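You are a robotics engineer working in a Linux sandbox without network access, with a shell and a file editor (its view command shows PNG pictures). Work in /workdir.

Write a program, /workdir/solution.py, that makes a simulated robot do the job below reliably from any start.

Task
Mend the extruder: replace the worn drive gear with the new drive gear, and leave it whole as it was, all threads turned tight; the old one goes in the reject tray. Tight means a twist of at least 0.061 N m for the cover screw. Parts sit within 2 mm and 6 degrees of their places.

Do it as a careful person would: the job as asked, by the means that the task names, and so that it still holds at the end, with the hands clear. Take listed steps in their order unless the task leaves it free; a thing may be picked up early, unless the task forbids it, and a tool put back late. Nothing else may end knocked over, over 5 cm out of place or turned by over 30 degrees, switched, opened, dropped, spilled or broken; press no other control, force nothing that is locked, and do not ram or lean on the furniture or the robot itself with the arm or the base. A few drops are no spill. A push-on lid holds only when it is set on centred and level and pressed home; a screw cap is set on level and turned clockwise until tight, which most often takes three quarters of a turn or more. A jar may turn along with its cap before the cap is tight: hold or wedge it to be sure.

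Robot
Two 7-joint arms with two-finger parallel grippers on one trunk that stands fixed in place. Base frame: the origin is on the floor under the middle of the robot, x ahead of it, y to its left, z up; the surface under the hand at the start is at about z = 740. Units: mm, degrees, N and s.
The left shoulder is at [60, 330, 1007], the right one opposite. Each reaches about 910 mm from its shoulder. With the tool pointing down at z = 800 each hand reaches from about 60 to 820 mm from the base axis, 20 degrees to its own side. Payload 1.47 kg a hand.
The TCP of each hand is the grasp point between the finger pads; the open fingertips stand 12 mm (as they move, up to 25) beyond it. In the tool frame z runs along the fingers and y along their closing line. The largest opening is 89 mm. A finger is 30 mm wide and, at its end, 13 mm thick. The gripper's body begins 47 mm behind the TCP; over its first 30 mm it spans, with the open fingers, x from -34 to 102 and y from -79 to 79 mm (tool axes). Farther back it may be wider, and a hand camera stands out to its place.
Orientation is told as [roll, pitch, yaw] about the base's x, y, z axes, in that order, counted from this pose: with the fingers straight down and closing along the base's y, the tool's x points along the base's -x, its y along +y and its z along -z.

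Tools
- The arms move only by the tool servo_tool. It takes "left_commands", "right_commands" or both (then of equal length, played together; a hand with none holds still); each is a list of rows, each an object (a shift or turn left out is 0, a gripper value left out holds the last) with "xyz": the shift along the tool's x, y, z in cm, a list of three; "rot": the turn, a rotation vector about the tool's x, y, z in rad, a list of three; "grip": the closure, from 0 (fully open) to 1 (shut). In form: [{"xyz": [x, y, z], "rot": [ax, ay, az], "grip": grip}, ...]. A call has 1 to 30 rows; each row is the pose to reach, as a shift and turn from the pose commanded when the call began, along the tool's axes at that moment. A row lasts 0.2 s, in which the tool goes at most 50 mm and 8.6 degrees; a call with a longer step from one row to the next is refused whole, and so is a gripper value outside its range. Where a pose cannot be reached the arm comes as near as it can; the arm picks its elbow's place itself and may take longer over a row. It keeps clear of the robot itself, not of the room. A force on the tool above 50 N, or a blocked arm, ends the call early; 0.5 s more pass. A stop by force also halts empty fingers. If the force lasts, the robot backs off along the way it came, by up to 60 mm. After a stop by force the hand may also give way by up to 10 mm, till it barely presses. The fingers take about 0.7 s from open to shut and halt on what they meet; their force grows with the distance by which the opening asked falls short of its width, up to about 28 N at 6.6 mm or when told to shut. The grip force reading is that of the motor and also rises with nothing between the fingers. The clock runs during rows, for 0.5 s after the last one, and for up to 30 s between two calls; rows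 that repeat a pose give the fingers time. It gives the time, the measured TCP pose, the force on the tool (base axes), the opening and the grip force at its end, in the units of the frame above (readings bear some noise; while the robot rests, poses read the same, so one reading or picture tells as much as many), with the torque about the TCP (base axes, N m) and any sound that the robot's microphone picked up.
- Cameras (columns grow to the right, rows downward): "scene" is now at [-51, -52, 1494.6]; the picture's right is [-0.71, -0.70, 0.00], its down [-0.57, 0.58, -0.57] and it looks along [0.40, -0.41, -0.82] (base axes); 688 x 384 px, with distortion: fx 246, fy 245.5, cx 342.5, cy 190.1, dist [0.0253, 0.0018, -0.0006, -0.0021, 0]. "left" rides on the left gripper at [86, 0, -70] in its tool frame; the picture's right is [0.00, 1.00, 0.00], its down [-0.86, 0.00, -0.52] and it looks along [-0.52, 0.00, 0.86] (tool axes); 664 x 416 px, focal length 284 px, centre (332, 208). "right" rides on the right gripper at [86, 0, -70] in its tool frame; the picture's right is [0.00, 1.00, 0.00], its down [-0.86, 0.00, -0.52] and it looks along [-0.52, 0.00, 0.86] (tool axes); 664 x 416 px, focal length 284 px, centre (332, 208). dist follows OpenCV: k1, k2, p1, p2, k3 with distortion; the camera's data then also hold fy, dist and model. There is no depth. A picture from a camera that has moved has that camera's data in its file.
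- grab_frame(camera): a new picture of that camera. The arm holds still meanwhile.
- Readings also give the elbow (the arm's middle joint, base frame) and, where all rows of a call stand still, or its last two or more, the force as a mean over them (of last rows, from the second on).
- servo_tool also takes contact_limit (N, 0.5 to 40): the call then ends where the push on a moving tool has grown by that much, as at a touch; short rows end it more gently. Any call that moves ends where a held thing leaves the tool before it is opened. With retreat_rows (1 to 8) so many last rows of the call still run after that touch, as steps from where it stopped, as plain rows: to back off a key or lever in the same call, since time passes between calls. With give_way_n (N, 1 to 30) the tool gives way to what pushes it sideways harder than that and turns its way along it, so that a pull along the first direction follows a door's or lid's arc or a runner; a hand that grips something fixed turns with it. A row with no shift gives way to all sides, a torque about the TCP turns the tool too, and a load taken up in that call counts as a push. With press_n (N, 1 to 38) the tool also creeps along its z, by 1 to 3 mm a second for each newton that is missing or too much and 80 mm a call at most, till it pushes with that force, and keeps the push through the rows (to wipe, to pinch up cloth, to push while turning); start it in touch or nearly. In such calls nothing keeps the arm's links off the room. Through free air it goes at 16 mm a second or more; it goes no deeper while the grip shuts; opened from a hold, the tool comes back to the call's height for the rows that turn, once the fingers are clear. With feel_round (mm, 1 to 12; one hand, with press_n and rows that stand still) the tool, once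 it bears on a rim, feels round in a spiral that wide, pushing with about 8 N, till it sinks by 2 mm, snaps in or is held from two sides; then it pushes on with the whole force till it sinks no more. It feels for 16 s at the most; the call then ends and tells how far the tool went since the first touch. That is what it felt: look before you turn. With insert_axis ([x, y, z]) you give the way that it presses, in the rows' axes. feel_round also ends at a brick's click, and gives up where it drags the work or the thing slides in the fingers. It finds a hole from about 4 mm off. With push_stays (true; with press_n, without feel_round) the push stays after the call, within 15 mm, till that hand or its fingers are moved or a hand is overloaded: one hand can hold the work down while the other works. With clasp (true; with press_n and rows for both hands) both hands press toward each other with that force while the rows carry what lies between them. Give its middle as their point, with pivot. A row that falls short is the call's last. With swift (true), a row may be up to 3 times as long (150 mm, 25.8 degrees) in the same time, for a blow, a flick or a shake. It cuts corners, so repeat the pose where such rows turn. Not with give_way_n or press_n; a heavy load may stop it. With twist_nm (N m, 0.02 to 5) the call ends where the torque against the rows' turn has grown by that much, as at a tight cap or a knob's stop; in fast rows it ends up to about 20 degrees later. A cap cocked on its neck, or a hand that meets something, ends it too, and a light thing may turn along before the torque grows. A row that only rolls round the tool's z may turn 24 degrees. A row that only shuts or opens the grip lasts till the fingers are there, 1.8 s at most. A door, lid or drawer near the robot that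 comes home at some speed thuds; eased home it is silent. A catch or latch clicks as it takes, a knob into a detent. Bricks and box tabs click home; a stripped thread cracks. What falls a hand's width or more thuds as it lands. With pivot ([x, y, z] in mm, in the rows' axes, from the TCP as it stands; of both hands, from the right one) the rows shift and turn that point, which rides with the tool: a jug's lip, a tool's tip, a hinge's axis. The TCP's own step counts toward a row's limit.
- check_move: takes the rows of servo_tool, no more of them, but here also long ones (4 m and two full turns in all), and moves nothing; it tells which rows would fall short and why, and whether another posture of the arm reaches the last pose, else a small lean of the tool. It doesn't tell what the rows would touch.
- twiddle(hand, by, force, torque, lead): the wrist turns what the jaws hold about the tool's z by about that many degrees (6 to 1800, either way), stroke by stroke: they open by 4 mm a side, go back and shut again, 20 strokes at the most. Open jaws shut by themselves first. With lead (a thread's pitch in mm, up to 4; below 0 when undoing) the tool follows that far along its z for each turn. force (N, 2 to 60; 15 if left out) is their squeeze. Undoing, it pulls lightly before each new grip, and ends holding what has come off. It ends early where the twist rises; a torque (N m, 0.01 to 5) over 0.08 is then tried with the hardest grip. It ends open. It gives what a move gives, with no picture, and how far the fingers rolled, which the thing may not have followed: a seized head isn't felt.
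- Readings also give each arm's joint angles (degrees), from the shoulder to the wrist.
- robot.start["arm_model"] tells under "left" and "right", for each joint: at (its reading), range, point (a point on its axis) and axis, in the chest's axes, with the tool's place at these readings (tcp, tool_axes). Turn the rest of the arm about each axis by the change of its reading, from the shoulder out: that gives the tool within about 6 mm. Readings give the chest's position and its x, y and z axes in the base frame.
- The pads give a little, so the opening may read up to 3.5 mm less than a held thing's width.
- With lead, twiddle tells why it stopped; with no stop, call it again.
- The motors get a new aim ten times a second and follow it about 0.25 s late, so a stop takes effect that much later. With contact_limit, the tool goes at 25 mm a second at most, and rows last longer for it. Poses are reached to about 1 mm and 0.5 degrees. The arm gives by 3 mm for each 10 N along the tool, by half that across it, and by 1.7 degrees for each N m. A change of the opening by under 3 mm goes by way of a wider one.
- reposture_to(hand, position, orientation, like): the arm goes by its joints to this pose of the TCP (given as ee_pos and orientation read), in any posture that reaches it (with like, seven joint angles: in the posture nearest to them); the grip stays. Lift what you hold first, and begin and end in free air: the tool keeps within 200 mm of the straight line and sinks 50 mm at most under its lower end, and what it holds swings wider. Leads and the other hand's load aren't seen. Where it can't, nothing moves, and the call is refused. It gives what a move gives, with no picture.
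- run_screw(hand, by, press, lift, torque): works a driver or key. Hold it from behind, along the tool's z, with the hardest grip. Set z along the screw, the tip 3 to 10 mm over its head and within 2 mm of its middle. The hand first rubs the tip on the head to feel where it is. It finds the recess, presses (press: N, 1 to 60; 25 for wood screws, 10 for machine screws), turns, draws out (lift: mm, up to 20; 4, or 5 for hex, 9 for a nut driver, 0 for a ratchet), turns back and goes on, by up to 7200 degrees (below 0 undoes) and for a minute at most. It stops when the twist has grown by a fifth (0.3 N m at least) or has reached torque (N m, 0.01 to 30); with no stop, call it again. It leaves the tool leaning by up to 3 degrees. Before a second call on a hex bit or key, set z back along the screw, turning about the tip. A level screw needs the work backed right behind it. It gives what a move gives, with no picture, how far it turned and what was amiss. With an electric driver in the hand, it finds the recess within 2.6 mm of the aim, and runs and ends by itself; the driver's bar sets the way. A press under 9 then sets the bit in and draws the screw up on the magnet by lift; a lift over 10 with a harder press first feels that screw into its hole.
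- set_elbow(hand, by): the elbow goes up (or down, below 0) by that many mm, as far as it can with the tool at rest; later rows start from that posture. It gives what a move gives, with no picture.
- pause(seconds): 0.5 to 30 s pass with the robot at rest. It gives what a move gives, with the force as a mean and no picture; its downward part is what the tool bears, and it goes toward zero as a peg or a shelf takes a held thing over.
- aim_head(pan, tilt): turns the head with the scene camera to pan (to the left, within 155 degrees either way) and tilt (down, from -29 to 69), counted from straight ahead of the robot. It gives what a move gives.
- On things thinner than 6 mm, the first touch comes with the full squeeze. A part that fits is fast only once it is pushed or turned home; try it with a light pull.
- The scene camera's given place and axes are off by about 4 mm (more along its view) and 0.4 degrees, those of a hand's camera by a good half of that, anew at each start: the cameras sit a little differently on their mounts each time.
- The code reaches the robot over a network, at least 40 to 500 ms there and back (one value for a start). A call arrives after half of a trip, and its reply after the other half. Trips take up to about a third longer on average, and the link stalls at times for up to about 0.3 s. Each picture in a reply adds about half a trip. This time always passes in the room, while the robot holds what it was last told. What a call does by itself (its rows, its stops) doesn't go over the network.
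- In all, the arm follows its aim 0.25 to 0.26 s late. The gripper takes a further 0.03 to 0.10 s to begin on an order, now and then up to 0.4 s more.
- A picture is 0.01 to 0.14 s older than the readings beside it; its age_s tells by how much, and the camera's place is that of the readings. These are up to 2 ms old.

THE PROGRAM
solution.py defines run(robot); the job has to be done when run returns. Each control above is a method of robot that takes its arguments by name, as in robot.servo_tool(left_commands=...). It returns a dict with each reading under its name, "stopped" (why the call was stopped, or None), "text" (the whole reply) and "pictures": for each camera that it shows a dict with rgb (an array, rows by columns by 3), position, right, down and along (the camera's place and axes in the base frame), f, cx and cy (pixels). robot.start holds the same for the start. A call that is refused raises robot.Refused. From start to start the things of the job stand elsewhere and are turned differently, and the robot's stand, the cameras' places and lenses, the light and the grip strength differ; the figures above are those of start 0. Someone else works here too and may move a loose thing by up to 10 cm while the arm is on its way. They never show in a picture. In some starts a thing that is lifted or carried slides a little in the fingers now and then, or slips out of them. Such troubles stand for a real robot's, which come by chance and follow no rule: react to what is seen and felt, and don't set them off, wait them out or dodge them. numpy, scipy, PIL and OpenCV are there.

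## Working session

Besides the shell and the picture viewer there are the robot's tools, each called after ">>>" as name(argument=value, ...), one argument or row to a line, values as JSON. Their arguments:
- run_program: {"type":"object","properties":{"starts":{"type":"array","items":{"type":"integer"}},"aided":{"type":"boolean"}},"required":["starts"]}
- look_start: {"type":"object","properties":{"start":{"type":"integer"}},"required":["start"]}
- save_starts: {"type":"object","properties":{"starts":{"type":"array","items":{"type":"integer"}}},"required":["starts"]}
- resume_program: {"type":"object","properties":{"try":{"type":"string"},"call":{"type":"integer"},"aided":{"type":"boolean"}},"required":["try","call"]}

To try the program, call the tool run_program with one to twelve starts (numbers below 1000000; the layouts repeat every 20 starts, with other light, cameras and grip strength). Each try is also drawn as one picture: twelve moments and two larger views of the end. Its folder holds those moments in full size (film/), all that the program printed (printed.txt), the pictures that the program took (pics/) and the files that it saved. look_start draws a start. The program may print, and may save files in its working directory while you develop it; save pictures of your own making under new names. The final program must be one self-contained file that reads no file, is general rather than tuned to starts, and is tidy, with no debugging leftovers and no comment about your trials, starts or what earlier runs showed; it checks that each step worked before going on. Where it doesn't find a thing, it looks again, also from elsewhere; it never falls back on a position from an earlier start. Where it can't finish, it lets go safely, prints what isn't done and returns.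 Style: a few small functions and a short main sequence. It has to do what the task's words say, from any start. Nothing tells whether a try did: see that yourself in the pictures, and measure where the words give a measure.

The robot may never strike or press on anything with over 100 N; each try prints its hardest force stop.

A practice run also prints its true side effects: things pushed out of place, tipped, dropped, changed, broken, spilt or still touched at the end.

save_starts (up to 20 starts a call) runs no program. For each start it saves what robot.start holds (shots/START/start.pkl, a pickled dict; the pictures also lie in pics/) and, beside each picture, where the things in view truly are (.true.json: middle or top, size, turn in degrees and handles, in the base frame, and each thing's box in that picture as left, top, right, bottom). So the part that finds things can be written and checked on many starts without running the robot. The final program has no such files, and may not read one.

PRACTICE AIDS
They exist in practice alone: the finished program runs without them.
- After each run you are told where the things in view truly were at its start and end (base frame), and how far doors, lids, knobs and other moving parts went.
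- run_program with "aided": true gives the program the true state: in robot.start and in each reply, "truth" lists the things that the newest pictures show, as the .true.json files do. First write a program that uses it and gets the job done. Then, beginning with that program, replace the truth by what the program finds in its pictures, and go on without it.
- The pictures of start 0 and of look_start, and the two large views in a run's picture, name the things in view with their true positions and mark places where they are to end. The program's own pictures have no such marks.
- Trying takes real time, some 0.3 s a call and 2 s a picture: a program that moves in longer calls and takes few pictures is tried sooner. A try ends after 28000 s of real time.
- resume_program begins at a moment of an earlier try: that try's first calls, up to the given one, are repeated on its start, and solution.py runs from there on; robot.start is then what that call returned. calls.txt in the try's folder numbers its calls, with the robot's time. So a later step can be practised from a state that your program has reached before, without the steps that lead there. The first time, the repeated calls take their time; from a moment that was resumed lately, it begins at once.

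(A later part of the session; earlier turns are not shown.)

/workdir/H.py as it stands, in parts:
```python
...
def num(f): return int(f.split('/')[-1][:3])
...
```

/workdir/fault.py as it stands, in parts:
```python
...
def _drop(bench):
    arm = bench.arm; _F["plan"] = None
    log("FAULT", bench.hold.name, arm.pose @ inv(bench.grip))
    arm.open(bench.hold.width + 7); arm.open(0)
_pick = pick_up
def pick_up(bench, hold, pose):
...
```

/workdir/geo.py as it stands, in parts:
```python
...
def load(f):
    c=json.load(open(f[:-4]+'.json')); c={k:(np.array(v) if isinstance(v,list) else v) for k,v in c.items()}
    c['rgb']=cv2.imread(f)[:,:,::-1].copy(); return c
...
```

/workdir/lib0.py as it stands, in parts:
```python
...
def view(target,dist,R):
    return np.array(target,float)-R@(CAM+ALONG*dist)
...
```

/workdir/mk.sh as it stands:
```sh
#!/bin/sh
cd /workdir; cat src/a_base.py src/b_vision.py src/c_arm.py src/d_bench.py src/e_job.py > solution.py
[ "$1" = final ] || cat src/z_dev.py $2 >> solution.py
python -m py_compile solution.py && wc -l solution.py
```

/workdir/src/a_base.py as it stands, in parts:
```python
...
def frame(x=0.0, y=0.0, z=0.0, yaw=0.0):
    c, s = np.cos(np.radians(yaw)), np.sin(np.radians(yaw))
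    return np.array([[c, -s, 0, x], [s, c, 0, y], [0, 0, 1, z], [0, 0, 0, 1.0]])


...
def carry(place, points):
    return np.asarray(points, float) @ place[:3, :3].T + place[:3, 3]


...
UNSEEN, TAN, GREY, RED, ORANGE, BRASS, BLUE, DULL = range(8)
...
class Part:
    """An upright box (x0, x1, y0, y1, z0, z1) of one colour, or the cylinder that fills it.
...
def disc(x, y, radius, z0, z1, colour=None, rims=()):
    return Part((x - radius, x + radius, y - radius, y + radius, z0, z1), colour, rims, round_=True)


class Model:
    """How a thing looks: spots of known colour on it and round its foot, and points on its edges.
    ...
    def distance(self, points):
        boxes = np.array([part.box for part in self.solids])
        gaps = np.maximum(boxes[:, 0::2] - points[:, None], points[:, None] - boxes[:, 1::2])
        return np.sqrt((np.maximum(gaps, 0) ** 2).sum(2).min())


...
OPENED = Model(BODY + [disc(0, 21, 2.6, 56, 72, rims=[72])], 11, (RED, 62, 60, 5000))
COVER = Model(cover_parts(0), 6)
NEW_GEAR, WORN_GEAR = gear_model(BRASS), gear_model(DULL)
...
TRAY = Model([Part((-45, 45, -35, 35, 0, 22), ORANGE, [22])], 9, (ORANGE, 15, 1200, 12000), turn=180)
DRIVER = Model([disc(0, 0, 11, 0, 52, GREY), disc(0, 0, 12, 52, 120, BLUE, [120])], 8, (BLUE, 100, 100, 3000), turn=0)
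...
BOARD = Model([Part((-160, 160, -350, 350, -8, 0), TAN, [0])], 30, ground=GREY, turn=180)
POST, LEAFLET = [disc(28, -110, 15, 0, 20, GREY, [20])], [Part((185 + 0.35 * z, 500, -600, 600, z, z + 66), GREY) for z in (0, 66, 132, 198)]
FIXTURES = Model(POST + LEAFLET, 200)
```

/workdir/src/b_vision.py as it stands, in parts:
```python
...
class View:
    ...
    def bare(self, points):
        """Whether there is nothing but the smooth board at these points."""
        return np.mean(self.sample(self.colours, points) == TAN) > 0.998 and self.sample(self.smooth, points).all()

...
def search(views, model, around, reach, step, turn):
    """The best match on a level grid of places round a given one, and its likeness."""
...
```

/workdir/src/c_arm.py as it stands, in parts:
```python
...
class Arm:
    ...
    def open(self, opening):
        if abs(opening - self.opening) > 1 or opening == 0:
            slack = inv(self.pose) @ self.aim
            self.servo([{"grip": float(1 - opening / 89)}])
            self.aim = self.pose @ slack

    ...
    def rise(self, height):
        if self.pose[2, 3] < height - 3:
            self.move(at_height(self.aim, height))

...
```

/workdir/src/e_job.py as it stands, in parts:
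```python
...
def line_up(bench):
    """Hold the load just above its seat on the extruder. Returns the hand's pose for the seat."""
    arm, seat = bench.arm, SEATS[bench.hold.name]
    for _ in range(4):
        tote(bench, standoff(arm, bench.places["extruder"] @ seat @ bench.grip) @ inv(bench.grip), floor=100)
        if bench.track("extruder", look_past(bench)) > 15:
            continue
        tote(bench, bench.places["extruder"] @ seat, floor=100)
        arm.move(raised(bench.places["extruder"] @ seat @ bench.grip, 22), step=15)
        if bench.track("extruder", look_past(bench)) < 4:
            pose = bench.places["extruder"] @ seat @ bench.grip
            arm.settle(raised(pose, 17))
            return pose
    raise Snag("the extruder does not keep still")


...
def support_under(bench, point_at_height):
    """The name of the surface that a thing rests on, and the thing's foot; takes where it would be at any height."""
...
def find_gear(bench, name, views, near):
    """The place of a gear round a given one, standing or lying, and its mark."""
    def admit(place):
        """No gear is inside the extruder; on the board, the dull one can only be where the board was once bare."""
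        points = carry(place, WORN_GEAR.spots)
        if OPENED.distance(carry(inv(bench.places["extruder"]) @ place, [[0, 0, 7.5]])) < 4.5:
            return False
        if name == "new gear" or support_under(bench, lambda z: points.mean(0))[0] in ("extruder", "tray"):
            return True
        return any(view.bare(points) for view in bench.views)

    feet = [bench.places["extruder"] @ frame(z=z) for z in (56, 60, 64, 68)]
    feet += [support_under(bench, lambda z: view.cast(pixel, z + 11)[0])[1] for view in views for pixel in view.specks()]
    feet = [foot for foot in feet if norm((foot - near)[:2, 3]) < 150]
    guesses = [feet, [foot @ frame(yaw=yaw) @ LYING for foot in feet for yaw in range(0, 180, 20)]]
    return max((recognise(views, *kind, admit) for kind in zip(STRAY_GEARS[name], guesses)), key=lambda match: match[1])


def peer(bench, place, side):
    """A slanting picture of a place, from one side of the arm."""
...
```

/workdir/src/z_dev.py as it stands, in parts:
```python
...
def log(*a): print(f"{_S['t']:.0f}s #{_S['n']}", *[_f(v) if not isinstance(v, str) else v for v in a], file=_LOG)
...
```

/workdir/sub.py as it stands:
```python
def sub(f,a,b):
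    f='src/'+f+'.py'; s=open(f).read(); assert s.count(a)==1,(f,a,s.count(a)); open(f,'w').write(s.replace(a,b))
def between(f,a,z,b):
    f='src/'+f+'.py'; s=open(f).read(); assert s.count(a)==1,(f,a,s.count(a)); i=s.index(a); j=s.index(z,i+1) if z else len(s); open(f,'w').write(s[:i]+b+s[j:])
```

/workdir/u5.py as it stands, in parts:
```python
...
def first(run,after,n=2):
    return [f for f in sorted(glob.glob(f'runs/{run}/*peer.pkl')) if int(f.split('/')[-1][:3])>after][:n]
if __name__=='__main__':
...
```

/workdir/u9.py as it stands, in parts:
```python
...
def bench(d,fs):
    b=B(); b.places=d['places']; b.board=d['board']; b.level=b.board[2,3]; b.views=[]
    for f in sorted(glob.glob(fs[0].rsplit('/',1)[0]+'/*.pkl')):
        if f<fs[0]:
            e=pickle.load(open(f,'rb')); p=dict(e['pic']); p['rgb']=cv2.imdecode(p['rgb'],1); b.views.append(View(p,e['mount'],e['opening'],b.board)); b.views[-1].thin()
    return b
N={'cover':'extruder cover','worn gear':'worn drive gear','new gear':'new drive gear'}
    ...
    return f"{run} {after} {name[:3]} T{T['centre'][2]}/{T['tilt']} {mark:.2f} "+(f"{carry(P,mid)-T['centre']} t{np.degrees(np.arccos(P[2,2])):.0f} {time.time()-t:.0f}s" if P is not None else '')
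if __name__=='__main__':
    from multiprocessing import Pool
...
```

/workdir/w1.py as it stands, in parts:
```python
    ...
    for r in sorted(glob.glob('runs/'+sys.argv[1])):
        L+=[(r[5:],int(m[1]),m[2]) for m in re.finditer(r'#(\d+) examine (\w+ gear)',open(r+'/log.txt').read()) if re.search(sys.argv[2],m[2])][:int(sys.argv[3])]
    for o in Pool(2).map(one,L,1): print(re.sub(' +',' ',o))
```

>>> run_program(
  starts=[64,66,60,70,71,72,73,74],
  aided=true,
)

```text
start 64: the program ran to its end; ended at 1106 s after 401 calls; force stops 0; side effects: none; picture: runs/038_start64/film.png
truly, at the start (base frame, mm): extruder middle [462.0, 119.0, 786.0], turned -133.0 degrees; extruder cover middle [463.0, 118.0, 824.0], turned -133.0 degrees; new drive gear middle [337.0, 152.0, 755.0], turned -93.0 degrees; cover screw middle [477.0, 104.0, 823.0], turned -133.0 degrees; reject top [473.0, -112.0, 752.0], turned -93.0 degrees; hex screwdriver middle [333.0, -96.0, 809.0], turned -93.0 degrees; reject tray middle [473.0, -112.0, 759.0], turned -93.0 degrees; extruder leaflet middle [730.0, 111.0, 873.0], turned -88.0 degrees; extruder kit board middle [402.0, 91.0, 770.0], turned -93.0 degrees
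truly, at the end (base frame, mm): extruder middle [462.0, 118.0, 786.0], turned -133.0 degrees; extruder cover middle [320.0, 15.0, 752.0], turned -133.0 degrees; new drive gear middle [462.0, 118.0, 812.0], turned -123.0 degrees; cover screw middle [335.0, 1.0, 758.0], turned -103.0 degrees; worn drive gear middle [470.0, -109.0, 759.0], turned 137.0 degrees; reject top [469.0, -111.0, 752.0], turned -94.0 degrees; extruder kit board middle [402.0, 91.0, 770.0], turned -93.0 degrees; hex screwdriver middle [333.0, -96.0, 809.0], turned -93.0 degrees; extruder leaflet middle [730.0, 111.0, 873.0], turned -88.0 degrees; reject tray middle [469.0, -111.0, 759.0], turned -94.0 degrees
snags 14

start 66: the program ran to its end; ended at 2383 s after 539 calls; force stops 0; side effects: none; picture: runs/038_start66/film.png
truly, at the start (base frame, mm): extruder middle [461.0, 42.0, 787.0], turned -94.0 degrees; extruder cover middle [462.0, 42.0, 825.0], turned -94.0 degrees; new drive gear middle [339.0, 104.0, 755.0], turned -58.0 degrees; cover screw middle [482.0, 40.0, 824.0], turned -94.0 degrees; reject top [469.0, -83.0, 752.0], turned 1.0 degrees; hex screwdriver middle [373.0, -257.0, 809.0], turned -92.0 degrees; reject tray middle [469.0, -83.0, 759.0], turned 1.0 degrees; extruder kit board middle [438.0, -69.0, 770.0], turned -92.0 degrees
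truly, at the end (base frame, mm): extruder middle [462.0, 42.0, 787.0], turned -95.0 degrees; extruder cover middle [346.0, 15.0, 752.0], turned -94.0 degrees; new drive gear middle [462.0, 41.0, 813.0], turned 15.0 degrees; cover screw middle [365.0, 14.0, 758.0], turned 18.0 degrees; worn drive gear middle [470.0, -86.0, 760.0], turned 175.0 degrees; reject top [469.0, -85.0, 752.0], turned 2.0 degrees; reject tray middle [469.0, -85.0, 759.0], turned 2.0 degrees; extruder kit board middle [438.0, -69.0, 770.0], turned -92.0 degrees; hex screwdriver middle [373.0, -257.0, 809.0], turned -92.0 degrees; extruder leaflet middle [785.0, -86.0, 873.0], turned -77.0 degrees
wrong worn gear
wrong worn gear
wrong worn gear
wrong worn gear
wrong worn gear
snags 8

start 60: the program ran to its end; ended at 849 s after 291 calls; force stops 0; side effects: none; picture: runs/038_start60/film.png
truly, at the start (base frame, mm): extruder middle [323.0, -150.0, 786.0], turned -37.0 degrees; extruder cover middle [324.0, -148.0, 824.0], turned -37.0 degrees; new drive gear middle [447.0, -142.0, 755.0], turned -79.0 degrees; reject top [464.0, -318.0, 752.0], turned -91.0 degrees; extruder kit board middle [388.0, -117.0, 770.0], turned -91.0 degrees; hex screwdriver middle [324.0, -306.0, 809.0], turned -91.0 degrees; extruder leaflet middle [713.0, -151.0, 873.0], turned -99.0 degrees; reject tray middle [464.0, -318.0, 759.0], turned -91.0 degrees
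truly, at the end (base frame, mm): extruder middle [323.0, -149.0, 786.0], turned -37.0 degrees; extruder cover middle [390.0, -40.0, 752.0], turned -37.0 degrees; new drive gear middle [614.0, -39.0, 748.0], turned -9.0 degrees; cover screw middle [402.0, -25.0, 758.0], turned -36.0 degrees; worn drive gear middle [465.0, -318.0, 759.0], turned -78.0 degrees; reject top [464.0, -318.0, 752.0], turned -91.0 degrees; extruder leaflet middle [713.0, -151.0, 873.0], turned -99.0 degrees; extruder kit board middle [388.0, -117.0, 770.0], turned -91.0 degrees; hex screwdriver middle [324.0, -306.0, 809.0], turned -91.0 degrees; reject tray middle [464.0, -318.0, 759.0], turned -91.0 degrees
wrong new gear
Not done (no arm has a clear way there): fitting the new gear
snags 23

start 70: the program ran to its end; ended at 1190 s after 439 calls; force stops 0; side effects: none; picture: runs/038_start70/film.png
truly, at the start (base frame, mm): extruder middle [490.0, 153.0, 786.0], turned -94.0 degrees; extruder cover middle [491.0, 153.0, 824.0], turned -94.0 degrees; new drive gear middle [503.0, 63.0, 755.0], turned 82.0 degrees; cover screw middle [511.0, 151.0, 823.0], turned -94.0 degrees; reject top [540.0, -89.0, 752.0], turned -90.0 degrees; hex screwdriver middle [400.0, -80.0, 809.0], turned -90.0 degrees; reject tray middle [540.0, -89.0, 759.0], turned -90.0 degrees; extruder kit board middle [458.0, 110.0, 770.0], turned -90.0 degrees
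truly, at the end (base frame, mm): extruder middle [490.0, 153.0, 786.0], turned -94.0 degrees; extruder cover middle [385.0, 25.0, 752.0], turned -94.0 degrees; new drive gear middle [475.0, 11.0, 756.0], turned 122.0 degrees; cover screw middle [404.0, 24.0, 758.0], turned -93.0 degrees; worn drive gear middle [540.0, -88.0, 759.0], turned -107.0 degrees; reject top [540.0, -89.0, 752.0], turned -90.0 degrees; hex screwdriver middle [400.0, -80.0, 809.0], turned -90.0 degrees; extruder kit board middle [458.0, 110.0, 770.0], turned -90.0 degrees; reject tray middle [540.0, -89.0, 759.0], turned -90.0 degrees; extruder leaflet middle [765.0, 23.0, 873.0], turned -84.0 degrees
wrong new gear
wrong new gear
wrong new gear
Not done (no arm has a clear way there): fitting the new gear
snags 20

start 71: the program ran to its end; ended at 700 s after 242 calls; force stops 0; side effects: none; picture: runs/038_start71/film.png
truly, at the start (base frame, mm): extruder middle [503.0, 29.0, 786.0], turned -39.0 degrees; extruder cover middle [504.0, 31.0, 824.0], turned -39.0 degrees; new drive gear middle [400.0, 52.0, 755.0], turned 56.0 degrees; cover screw middle [516.0, 46.0, 823.0], turned -39.0 degrees; reject top [533.0, -180.0, 752.0], turned -91.0 degrees; hex screwdriver middle [393.0, -168.0, 809.0], turned -91.0 degrees; extruder kit board middle [456.0, 21.0, 770.0], turned -91.0 degrees; reject tray middle [533.0, -180.0, 759.0], turned -91.0 degrees; extruder leaflet middle [769.0, 69.0, 873.0], turned -95.0 degrees
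truly, at the end (base frame, mm): extruder middle [503.0, 30.0, 786.0], turned -39.0 degrees; extruder cover middle [355.0, -39.0, 752.0], turned 89.0 degrees; new drive gear middle [503.0, 30.0, 812.0], turned 35.0 degrees; cover screw middle [335.0, -39.0, 758.0], turned -102.0 degrees; extruder kit board middle [456.0, 21.0, 770.0], turned -91.0 degrees; hex screwdriver middle [393.0, -168.0, 809.0], turned -91.0 degrees; reject tray middle [528.0, -182.0, 759.0], turned -89.0 degrees; extruder leaflet middle [769.0, 69.0, 873.0], turned -95.0 degrees
snags 2

start 72: the program ran to its end; ended at 1085 s after 317 calls; force stops 0; side effects: none; picture: runs/038_start72/film.png
truly, at the start (base frame, mm): extruder middle [468.0, 54.0, 786.0], turned -97.0 degrees; extruder cover middle [469.0, 53.0, 824.0], turned -97.0 degrees; new drive gear middle [522.0, 368.0, 755.0], turned 154.0 degrees; cover screw middle [489.0, 51.0, 823.0], turned -97.0 degrees; reject top [586.0, -72.0, 752.0], turned -91.0 degrees; hex screwdriver middle [446.0, -59.0, 809.0], turned -91.0 degrees; reject tray middle [586.0, -72.0, 759.0], turned -91.0 degrees; extruder kit board middle [510.0, 130.0, 770.0], turned -91.0 degrees
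truly, at the end (base frame, mm): extruder middle [468.0, 54.0, 786.0], turned -97.0 degrees; extruder cover middle [465.0, 193.0, 752.0], turned -97.0 degrees; new drive gear middle [468.0, 54.0, 812.0], turned -164.0 degrees; cover screw middle [484.0, 190.0, 758.0], turned 74.0 degrees; worn drive gear middle [587.0, -70.0, 760.0], turned -7.0 degrees; reject top [587.0, -72.0, 752.0], turned -92.0 degrees; hex screwdriver middle [446.0, -59.0, 809.0], turned -91.0 degrees; extruder kit board middle [510.0, 130.0, 770.0], turned -91.0 degrees; reject tray middle [587.0, -72.0, 759.0], turned -92.0 degrees; extruder leaflet middle [826.0, 109.0, 873.0], turned -82.0 degrees
snags 8

start 73: the program ran to its end; ended at 2382 s after 444 calls; force stops 0; side effects: ex worn was dropped, not set down; picture: runs/038_start73/film.png
truly, at the start (base frame, mm): extruder middle [519.0, 207.0, 786.0], turned -101.0 degrees; extruder cover middle [521.0, 207.0, 824.0], turned -101.0 degrees; new drive gear middle [382.0, 348.0, 755.0], turned -143.0 degrees; cover screw middle [540.0, 203.0, 823.0], turned -101.0 degrees; reject top [569.0, -68.0, 752.0], turned -92.0 degrees; hex screwdriver middle [429.0, -54.0, 809.0], turned -92.0 degrees; reject tray middle [569.0, -68.0, 759.0], turned -92.0 degrees; extruder kit board middle [494.0, 134.0, 770.0], turned -92.0 degrees; extruder leaflet middle [799.0, -23.0, 873.0], turned -93.0 degrees
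truly, at the end (base frame, mm): extruder middle [520.0, 207.0, 786.0], turned -102.0 degrees; extruder cover middle [444.0, 80.0, 752.0], turned -101.0 degrees; new drive gear middle [382.0, 348.0, 755.0], turned -143.0 degrees; cover screw middle [462.0, 76.0, 758.0], turned 60.0 degrees; worn drive gear middle [702.0, 147.0, 748.0], turned -3.0 degrees; reject top [569.0, -68.0, 752.0], turned -92.0 degrees; extruder leaflet middle [799.0, -23.0, 873.0], turned -93.0 degrees; extruder kit board middle [494.0, 134.0, 770.0], turned -92.0 degrees; reject tray middle [569.0, -68.0, 759.0], turned -92.0 degrees; hex screwdriver middle [429.0, -54.0, 809.0], turned -92.0 degrees
wrong worn gear
wrong worn gear
wrong worn gear
wrong worn gear
wrong worn gear
wrong worn gear
wrong worn gear
Not done (no arm has a clear way there): putting the worn gear in the tray; fitting the new gear
snags 15

start 74: the program ran to its end; ended at 1126 s after 284 calls; force stops 0; side effects: none; picture: runs/038_start74/film.png
truly, at the start (base frame, mm): extruder middle [428.0, -61.0, 786.0], turned -78.0 degrees; extruder cover middle [430.0, -61.0, 824.0], turned -78.0 degrees; new drive gear middle [326.0, 115.0, 755.0], turned 67.0 degrees; cover screw middle [449.0, -57.0, 823.0], turned -78.0 degrees; reject top [269.0, -127.0, 752.0], turned 24.0 degrees; hex screwdriver middle [328.0, -299.0, 809.0], turned -89.0 degrees; reject tray middle [269.0, -127.0, 759.0], turned 24.0 degrees; extruder kit board middle [385.0, -108.0, 770.0], turned -89.0 degrees
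truly, at the end (base frame, mm): extruder middle [429.0, -62.0, 786.0], turned -78.0 degrees; extruder cover middle [436.0, 146.0, 752.0], turned -78.0 degrees; new drive gear middle [429.0, -62.0, 812.0], turned -38.0 degrees; cover screw middle [456.0, 151.0, 758.0], turned 101.0 degrees; worn drive gear middle [277.0, -99.0, 760.0], turned 50.0 degrees; reject top [268.0, -127.0, 752.0], turned 24.0 degrees; extruder kit board middle [385.0, -108.0, 770.0], turned -89.0 degrees; reject tray middle [268.0, -127.0, 759.0], turned 24.0 degrees; hex screwdriver middle [328.0, -299.0, 809.0], turned -89.0 degrees; extruder leaflet middle [732.0, -170.0, 873.0], turned -84.0 degrees
wrong worn gear
snags 2
```

```bash
cd /workdir; for s in 60 70 64; do echo "--- $s"; W=135 ./S 038_start$s 26; done
```

```text
--- 60
#66 set_aside
#99 FAULT worn gear [ 16.9 -3.4 100.1 2.8 0.2]
#113 SEEK ok [ 334.1 -161.3 804.4 -0. 1.1] T[334, -162, 811]-34.0/0
#129 drag_out worn gear
#137 SEEK ok [ 380.4 -197. 747.8 0. 0.6] T[381, -198, 755]-34.0/0
#178 FAULT new gear [ 3.9 33.3 98.9 -0.3 0.2]
#222 SEEK WRONG None T[614, -39, 748]-9.0/90
#230 ORACLE [606.7 -37.8 747.3 171.8 -87.5] 0.59 T[614, -39, 748]-9.0/90
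#230 SNAG no arm has a clear way there
#238 SEEK ok [620.3 -39.5 747.4 165.4 89.3] T[614, -39, 748]-9.0/90
#238 SNAG no arm has a clear way there
#246 SEEK ok [612.6 -45.1 748.5 80.7 89.2] T[614, -39, 748]-9.0/90
#246 SNAG no arm has a clear way there
#258 SEEK ok [620.4 -39.3 748. 165.8 84.3] T[614, -39, 748]-9.0/90
#258 SNAG no arm has a clear way there
#270 SEEK ok [612.4 -45. 747.2 80.5 88.8] T[614, -39, 748]-9.0/90
#270 SNAG no arm has a clear way there
#278 SEEK ok [611.9 -45.9 748.2 260.6 -87.7] T[614, -39, 748]-9.0/90
#278 SNAG no arm has a clear way there
#291 SEEK ok [612.1 -44.8 747.3 78.3 83.6] T[614, -39, 748]-9.0/90
#291 SNAG no arm has a clear way there
--- 70
#70 set_aside
#88 FAULT worn gear [ 54.5 14.4 100.4 20.2 0.3]
#100 SEEK ok [500.8 97.8 758.9 -0. 0.8] T[501, 98, 767]-74.0/0
#133 SEEK ok [527.9 -18.8 745.1 -0. 0.5] T[528, -18, 755]-107.0/0
#183 SEEK ok [500.8 61.1 746.5 -0. 2.1] T[501, 62, 755]73.0/0
#196 FAULT new gear [17. 10.5 98.6 0.1 0.2]
#208 SEEK ok [481. 136.4 809.3 -1.6 85.3] T[487, 135, 812]88.0/90
#221 drag_out new gear
#237 SEEK ok [486.6 129.8 810. 264.1 -80.2] T[487, 136, 812]88.0/90
#251 drag_out new gear
#263 SEEK ok [480.3 136.3 810.7 -1.3 89.8] T[487, 136, 812]88.0/90
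#278 drag_out new gear
#278 SNAG the new gear is stuck beside the shaft
#290 SEEK ok [494.1 136. 809.8 -1.9 -90. ] T[487, 136, 812]88.0/90
#304 drag_out new gear
#316 SEEK ok [480.4 136.7 809.9 -1.9 86.8] T[487, 136, 812]88.0/90
#331 drag_out new gear
#363 SEEK WRONG [469.9 5.7 751.8 213.6 -88.4] T[475, 11, 756]122.0/90
#371 ORACLE [ 480.2 13.9 753.2 -143.5 85. ] 0.38 T[475, 11, 756]122.0/90
#371 SNAG no arm has a clear way there
#379 SEEK ok [469.2 6.5 753.2 212.3 -89.1] T[475, 11, 756]122.0/90
#379 SNAG no arm has a clear way there
#391 SEEK ok [468.9 6.8 753. 36.7 89.6] T[475, 11, 756]122.0/90
#391 SNAG no arm has a clear way there
#415 SEEK WRONG [478.7 3.7 752.7 -60.6 -81.1] T[475, 11, 756]122.0/90
#423 ORACLE [479.7 6. 754.7 124.6 82.5] 0.42 T[475, 11, 756]122.0/90
--- 64
#16 SNAG the right arm has refused: it found no way there; nothing moved
#68 set_aside
#84 FAULT worn gear [38.7 40.1 96.5 -0.1 0.3]
#96 SEEK ok [465.2 63. 761. 0. 2. ] T[465, 63, 767]-132.0/0
#151 FAULT new gear [12.5 0.4 97.2 0.2 0. ]
#163 SEEK ok [454. 108.6 803.8 0. 0.5] T[454, 109, 811]12.0/0
#179 drag_out new gear
#191 SEEK ok [430.2 84.2 766.3 230.3 -82.1] T[435, 90, 768]-40.0/90
#191 SNAG no arm has a clear way there
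#203 drag_out new gear
#219 SEEK ok [431.1 85.4 767.5 55.6 89.5] T[435, 90, 768]-40.0/90
#219 SNAG no arm has a clear way there
#234 drag_out new gear
#250 SEEK ok [430.6 85.9 766. 58.3 87.4] T[435, 90, 768]-40.0/90
#250 SNAG no arm has a clear way there
#265 drag_out new gear
#273 SEEK ok [431.4 85.6 765.4 57.2 85.3] T[435, 91, 768]-40.0/90
#273 SNAG no arm has a clear way there
#285 drag_out new gear
#293 SEEK ok [420.3 77.3 766.4 231.2 -89.2] T[425, 82, 768]-39.0/90
#293 SNAG no arm has a clear way there
#315 set_aside
#323 SEEK ok [411.9 258.4 754.8 156.3 86.8] T[404, 262, 756]6.0/90
#346 set_aside
#346 SNAG the new gear does not stand up
#370 SEEK ok [463. 289.8 747. 0. 1.6] T[463, 290, 755]145.0/180
```

```bash
cd /workdir && for s in 66 73 74 72; do echo "--- $s"; grep -E "FAULT|SNAG|SEEK|ORACLE|drag|examine" runs/038_start$s/log.txt | sed 's/   */ /g; s/\.0,/,/g; s/\.0\]/]/g; s/ ([0-9.]*)$//; s/^[0-9]*s //' | grep -v "left the tool" | head -16 | cut -c1-120; done
```

```text
--- 66
#86 FAULT worn gear [ 8.4 1.4 101. 0.3 0.1]
#106 examine worn gear -> ([362.1 20.3 755.8 175.2 -88.7] 0.42) T[464, -42, 756]-178.0/90
#122 examine worn gear -> ([405.3 28.1 765.4 -1.7 82.4] 0.37) T[464, -42, 756]-178.0/90
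#122 SEEK WRONG [405.3 28.1 765.4 -1.7 82.4] T[464, -42, 756]-178.0/90
#130 ORACLE [464.4 -30.1 753.9 -97.7 86.7] 0.27 T[464, -42, 756]-178.0/90
#130 SNAG no arm has a clear way there
#145 drag_out worn gear -> None
#161 examine worn gear -> ([442.5 -37.4 747.7 0.1 4.1] 0.38) T[443, -42, 756]1.0/90
#177 examine worn gear -> ([328.2 -9.1 757.6 83.3 84.1] 0.32) T[443, -42, 756]1.0/90
#185 examine worn gear -> ([438.3 -41.8 754.7 198.3 -88.7] 0.27) T[443, -42, 756]1.0/90
#202 examine worn gear -> ([443.1 -45.3 754. 269.1 -86.9] 0.31) T[443, -42, 756]1.0/90
#202 SEEK WRONG None T[443, -42, 756]1.0/90
#210 ORACLE [442.7 -49. 754.9 84.9 85.4] 0.43 T[443, -42, 756]1.0/90
#210 SNAG no arm has a clear way there
#224 drag_out worn gear -> None
#240 examine worn gear -> ([360.6 16.9 756.5 177. -76.1] 0.39) T[436, -42, 756]180.0/90
--- 73
#80 FAULT worn gear [21.6 8.5 99.4 7.9 0.2]
#100 examine worn gear -> ([461.2 77.9 754.6 -5.7 90. ] 0.41) T[702, 147, 748]-3.0/90
#116 examine worn gear -> ([459.8 68.9 754.4 -4.7 87. ] 0.39) T[702, 147, 748]-3.0/90
#116 SEEK WRONG [459.8 68.9 754.4 -4.7 87. ] T[702, 147, 748]-3.0/90
#124 ORACLE [701.9 139.8 745.1 81.1 86.4] 0.42 T[702, 147, 748]-3.0/90
#124 SNAG no arm has a clear way there
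#124 SNAG no arm has a clear way there
#140 examine worn gear -> ([789.5 13.5 747.2 -10.7 -80.7] 0.18) T[702, 147, 748]-3.0/90
#148 examine worn gear -> ([574.9 224.3 755. 168.6 -88.3] 0.38) T[702, 147, 748]-3.0/90
#164 examine worn gear -> ([567.5 242. 766.5 179. -89.9] 0.27) T[702, 147, 748]-3.0/90
#172 examine worn gear -> ([579. 238.3 755.5 -5.2 81.6] 0.27) T[702, 147, 748]-3.0/90
#172 SEEK WRONG None T[702, 147, 748]-3.0/90
#180 ORACLE [701.8 139.8 745.7 81. 87.6] 0.44 T[702, 147, 748]-3.0/90
#180 SNAG no arm has a clear way there
#180 SNAG no arm has a clear way there
#196 examine worn gear -> ([576.1 188.8 768.7 161.6 85.3] 0.16) T[702, 147, 748]-3.0/90
--- 74
#81 FAULT worn gear [ 2.4 -12.9 98. -3.1 0.2]
#101 examine worn gear -> ([385.1 -10.7 767.6 111.6 80.3] 0.29) T[497, -358, 756]-78.0/90
#117 examine worn gear -> ([436.3 0.8 768.2 100.8 89.7] 0.33) T[497, -358, 756]-78.0/90
#125 examine worn gear -> ([ 404.2 -136.2 769.4 269.6 -87.9] 0.12) T[497, -358, 756]-78.0/90
#133 examine worn gear -> ([482.1 -72.7 756.5 196. -88.1] 0.22) T[497, -358, 756]-78.0/90
#133 SEEK WRONG None T[497, -358, 756]-78.0/90
#141 ORACLE [ 491.4 -359.7 755.6 17.5 87.3] 0.55 T[497, -358, 756]-78.0/90
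#177 examine worn gear -> ([ 284.1 -103.5 758.2 151.2 88.5] 0.45) T[277, -99, 760]50.0/90
#189 examine worn gear -> ([ 283.1 -103.9 757.8 139.5 87.7] 0.54) T[277, -99, 760]50.0/90
#189 SEEK ok [ 283.1 -103.9 757.8 139.5 87.7] T[277, -99, 760]50.0/90
#224 FAULT new gear [-20.9 0.2 99.8 0.2 0. ]
#236 examine new gear -> ([424. -42.8 803.3 -0. 1. ] 0.72) T[424, -43, 811]59.0/0
#236 SEEK ok [424. -42.8 803.3 -0. 1. ] T[424, -43, 811]59.0/0
#250 drag_out new gear -> None
#258 examine new gear -> ([410.7 12. 746.7 0. 2.4] 0.78) T[410, 12, 755]50.0/0
#258 SEEK ok [410.7 12. 746.7 0. 2.4] T[410, 12, 755]50.0/0
--- 72
#81 FAULT worn gear [ 37.8 46.1 100.8 0.1 0.2]
#93 examine worn gear -> ([509.2 12. 759.4 0. 0.7] 0.62) T[509, 11, 767]-97.0/0
#93 SEEK ok [509.2 12. 759.4 0. 0.7] T[509, 11, 767]-97.0/0
#93 SNAG no arm has a clear way there
#106 drag_out worn gear -> None
#118 examine worn gear -> ([518.5 -2.2 753.4 173.7 -88.5] 0.52) T[525, -3, 756]-97.0/90
#118 SEEK ok [518.5 -2.2 753.4 173.7 -88.5] T[525, -3, 756]-97.0/90
#118 SNAG no arm has a clear way there
#130 drag_out worn gear -> None
#138 examine worn gear -> ([518.7 -6.1 753. -2.5 88.2] 0.57) T[525, -7, 756]-97.0/90
#138 SEEK ok [518.7 -6.1 753. -2.5 88.2] T[525, -7, 756]-97.0/90
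#138 SNAG no arm has a clear way there
#152 drag_out worn gear -> None
#160 examine worn gear -> ([516.3 -13.5 753.4 170.7 -89.5] 0.65) T[523, -15, 756]-99.0/90
#160 SEEK ok [516.3 -13.5 753.4 170.7 -89.5] T[523, -15, 756]-99.0/90
#160 SNAG no arm has a clear way there
```

```bash
cd /workdir && cat slips.py; python slips.py 2>&1 | tail -30 | cut -c1-170
```

```text
import glob,re
for f in sorted(glob.glob('runs/0*/log.txt')):
    last=None; fault=False
    for l in open(f):
        m=re.match(r'(\d+)s #(\d+) (.*)',l)
        if not m: continue
        t=int(m[1]); s=m[3]
        if re.match(r'feel',s) and not (last and last[2]): last=[t,s,False]
        if s.startswith('pick_up'): last=[last[0],s[:20],True]; fault=False
        if s.startswith('FAULT'): fault=True
        if s.startswith(('lower','seat_load','let_go')) and last: last[2]=False
        if s.startswith('SNAG') and ('left the tool' in s or 'not between' in s) and not fault and last:
            print(f[5:-8],t,'dt',t-last[0],last[1][:18] if last[2] else '(early)',s[5:60]); fault=True
025_start3 412 dt 7 (early) the right arm was stopped: stopped in row 6 (right hand
026_start13 301 dt 3 (early) the left arm was stopped: stopped in row 7 (left hand):
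028_start13 422 dt 2 (early) the worn gear is not between the fingers
029_start21 358 dt 3 (early) the right arm was stopped: stopped in row 7 (right hand
029_start3 424 dt 3 pick_up new gear - the new gear is not between the fingers
031_start29 844 dt 8 pick_up new gear - the new gear is not between the fingers
031_start34 340 dt 8 pick_up cover -> N the right arm was stopped: stopped in row 3 (right hand
032_start55 296 dt 9 pick_up worn gear  the right arm was stopped: stopped in row 4 (right hand
033_start63 605 dt 8 pick_up new gear - the right arm was stopped: stopped in row 7 (right hand
033_start64 418 dt 11 pick_up new gear - the left arm was stopped: stopped in row 13 (left hand)
033_start66 896 dt 1 (early) the new gear is not between the fingers
034_start61 569 dt 12 pick_up new gear - the new gear is not between the fingers
037_start65 500 dt 10 pick_up new gear - the right arm was stopped: stopped in row 16 (right han
038_start64 1027 dt 8 pick_up new gear - the left arm was stopped: stopped in row 6 (left hand):
038_start70 377 dt 7 pick_up worn gear  the left arm was stopped: stopped in row 10 (left hand)
038_start70 511 dt 7 pick_up new gear - the left arm was stopped: stopped in row 6 (left hand):
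```

```bash
cd /workdir && cat > ed.py <<'E'
from sub import *
sub('a_base',"POST, LEAFLET = [disc(28, -110, 15, 0, 20, GREY, [20])], [Part((185 + 0.35 * z, 500, -600, 600, z, z + 66), GREY) for z in (0, 66, 132, 198)]\nFIXTURES = Model(POST + LEAFLET, 200)",
"POST = disc(28, -110, 9, 0, 20, GREY, [20])\nLEAFLET = [Part((185 + 0.35 * z, 500, -600, 600, z, z + 66), GREY) for z in (0, 66, 132, 198)]\nFIXTURES = Model([POST] + LEAFLET, 200)")
sub('e_job',"""@ inv(bench.grip), floor=100)
""","""@ inv(bench.grip))
        arm.rise(bench.level + 134)
""")
between('e_job','''        """No gear is inside''','''    feet = [bench.places["extruder"] @ frame''','''        """A gear is not inside a thing, nor in the air; the dull one is on the board only where that was once bare."""
        middle = carry(place, [[0, 0, 7.5]])
        support, foot = support_under(bench, lambda z: middle[0])
        if any(bench.models[other].distance(carry(inv(bench.places[other]), middle)) < 4.5 for other in neighbours):
            return False
        if support == "board" and middle[0, 2] - foot[2, 3] > 15:
            return False
        return name == "new gear" or support in ("extruder", "tray") or any(
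            view.bare(carry(place, WORN_GEAR.spots)) for view in bench.views)

    neighbours = set(bench.places) - bench.lost - {"tray"}
''')
E
python ed.py; ./mk.sh dev fault2.py
cat > w3.py <<'E'
import os
os.environ['OMP_NUM_THREADS']=os.environ['OPENBLAS_NUM_THREADS']='1'
exec(open('u9.py').read().split("def one")[0]); cv2.setNumThreads(1)
def one(a):
    run,n0,n,name=a; fs=[f for f in sorted(glob.glob(f'runs/{run}/*peer.pkl')) if n0<num(f)<=n]
    fs=[f for f in fs if 'examine' in pickle.load(open(f,'rb'))['stack']][:2]
    if len(fs)<2: return ''
    ds=[load(f) for f in fs]; V=[d['view'] for d in ds]; d=ds[-1]
    T=pickle.load(open([f for f in sorted(glob.glob(f'runs/{run}/*peer.pkl')) if num(f)<=n][-1],'rb'))['truth'][N[name]]
    near=frame(*(ds[0]['pose'][:3,3]+ds[1]['pose'][:3,3])/2)
    b=bench(d,fs); b.lost={name}; b.models={'extruder':OPENED,'tray':TRAY,'driver':DRIVER,'cover':COVER,'new gear':NEW_GEAR,'worn gear':WORN_GEAR}
    t=time.time(); P,mark=find_gear(b,name,V,near); mid=[0,0,7.5]
    dist=norm(near[:2,3]-T['centre'][:2])
    if P is None: return f"{run} {n} d{dist:.0f} none 0"
    ok=norm(carry(P,mid)-T['centre'])<5
    return f"{run} {n} d{dist:.0f} {'OK' if ok else 'FP'} {mark:.2f} T{T['centre'][2]:.0f}/{T['tilt']} loc{carry(inv(b.places['extruder']),carry(P,mid)).round()} t{np.degrees(np.arccos(P[2,2])):.0f} {time.time()-t:.0f}s"
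if __name__=='__main__':
    from multiprocessing import Pool
    L=[]
    for r in sorted(sum([glob.glob('runs/'+p) for p in sys.argv[1].split(',')],[])):
        M=[(int(m[1]),m[2]) for m in re.finditer(r'#(\d+) examine (\w+ gear)',open(r+'/log.txt').read())]
        L+=[(r[5:],p[0],m[0],m[1]) for p,m in zip([(0,)]+M,M) if re.search(sys.argv[2],m[1])][:int(sys.argv[3])]
    for o in Pool(2).map(one,L,1): print(re.sub(' +',' ',o))
E
timeout 570 python w3.py '038_*,037_*' worn 7 > w3.out; wc -l w3.out; grep OK w3.out | awk '{print $5}' | sort | tr '\n' ' '; echo; grep -v OK w3.out | sort -k5 -r | head -24
```

```text
1604 solution.py
0 w3.out
```

```bash
cd /workdir && sed -i 's/for o in Pool(2).map(one,L,1): print(re.sub(. +.,. .,o))/for o in Pool(2).imap(one,L,1): print(re.sub(" +"," ",o),flush=True)/' w3.py && (nohup python w3.py '038_*,037_*' worn 7 > w3.out 2>&1 &) ; sleep 560; cat w3.out | wc -l; head -5 w3.out
```

```text
49
037_start60 111 d28 OK 0.66 T811/0 loc[16. -3. 63.] t1 20s
037_start60 131 d103 OK 0.48 T756/90 loc[94. -3. 7.] t86 25s
037_start60 139 d45 OK 0.44 T756/90 loc[95. -4. 7.] t95 22s
037_start60 180 d27 OK 0.37 T760/90 loc[215. -59. 11.] t2 9s
037_start60 188 d26 OK 0.39 T760/90 loc[216. -60. 11.] t88 10s
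```

```bash
cd /workdir && sleep 60; pgrep -f w3.py | wc -l; wc -l w3.out; grep OK w3.out | awk '{print $5}' | sort | tr '\n' ' '; echo; grep -v OK w3.out | sort -k5 -r | head -24
```

```text
0
52 w3.out
0.21 0.24 0.27 0.30 0.31 0.36 0.37 0.38 0.38 0.39 0.39 0.39 0.41 0.43 0.44 0.46 0.48 0.49 0.52 0.53 0.54 0.56 0.57 0.57 0.60 0.62 0.62 0.62 0.64 0.65 0.65 0.65 0.66 0.66 0.66 0.68 
038_start73 148 d147 FP 0.38 T748/90 loc[-28. 57. 7.] t92 28s
037_start66 95 d9 FP 0.28 T768/91 loc[ 65. -115. 8.] t96 27s
038_start73 164 d173 FP 0.27 T748/90 loc[-46. 46. 19.] t90 18s
038_start73 172 d200 FP 0.27 T748/90 loc[-43. 58. 9.] t82 16s
038_start66 106 d66 FP 0.25 T756/90 loc[73. 16. 8.] t87 29s
037_start66 111 d68 FP 0.24 T768/91 loc[76. 45. 9.] t101 28s
038_start66 122 d138 FP 0.23 T756/90 loc[ 21. -46. 18.] t89 29s
038_start74 101 d294 FP 0.23 T756/90 loc[ -13. -180. 12.] t87 26s
038_start74 133 d355 FP 0.22 T756/90 loc[22. 57. 9.] t92 24s
037_start66 103 d96 FP 0.21 T768/91 loc[ 32. -24. 19.] t6 23s
038_start74 117 d345 FP 0.21 T756/90 loc[ -10. -185. 13.] t89 26s
038_start73 196 d49 FP 0.19 T748/90 loc[-0. 26. 19.] t86 23s
038_start73 116 d287 FP 0.18 T748/90 loc[ 52. -45. 21.] t92 21s
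038_start73 100 d203 FP 0.16 T748/90 loc[ 13. -47. 26.] t82 20s
038_start74 125 d238 FP 0.10 T756/90 loc[ 67. -12. 8.] t7 20s
038_start73 140 d7 FP 0.10 T748/90 loc[106. 226. 2.] t92 17s
```

```bash
cd /workdir && ./mk.sh dev && df -h . | tail -1 && du -sh runs
```

```text
1555 solution.py
/dev/vda        252G  3.4G   78G   5% /
2.0G	runs
```

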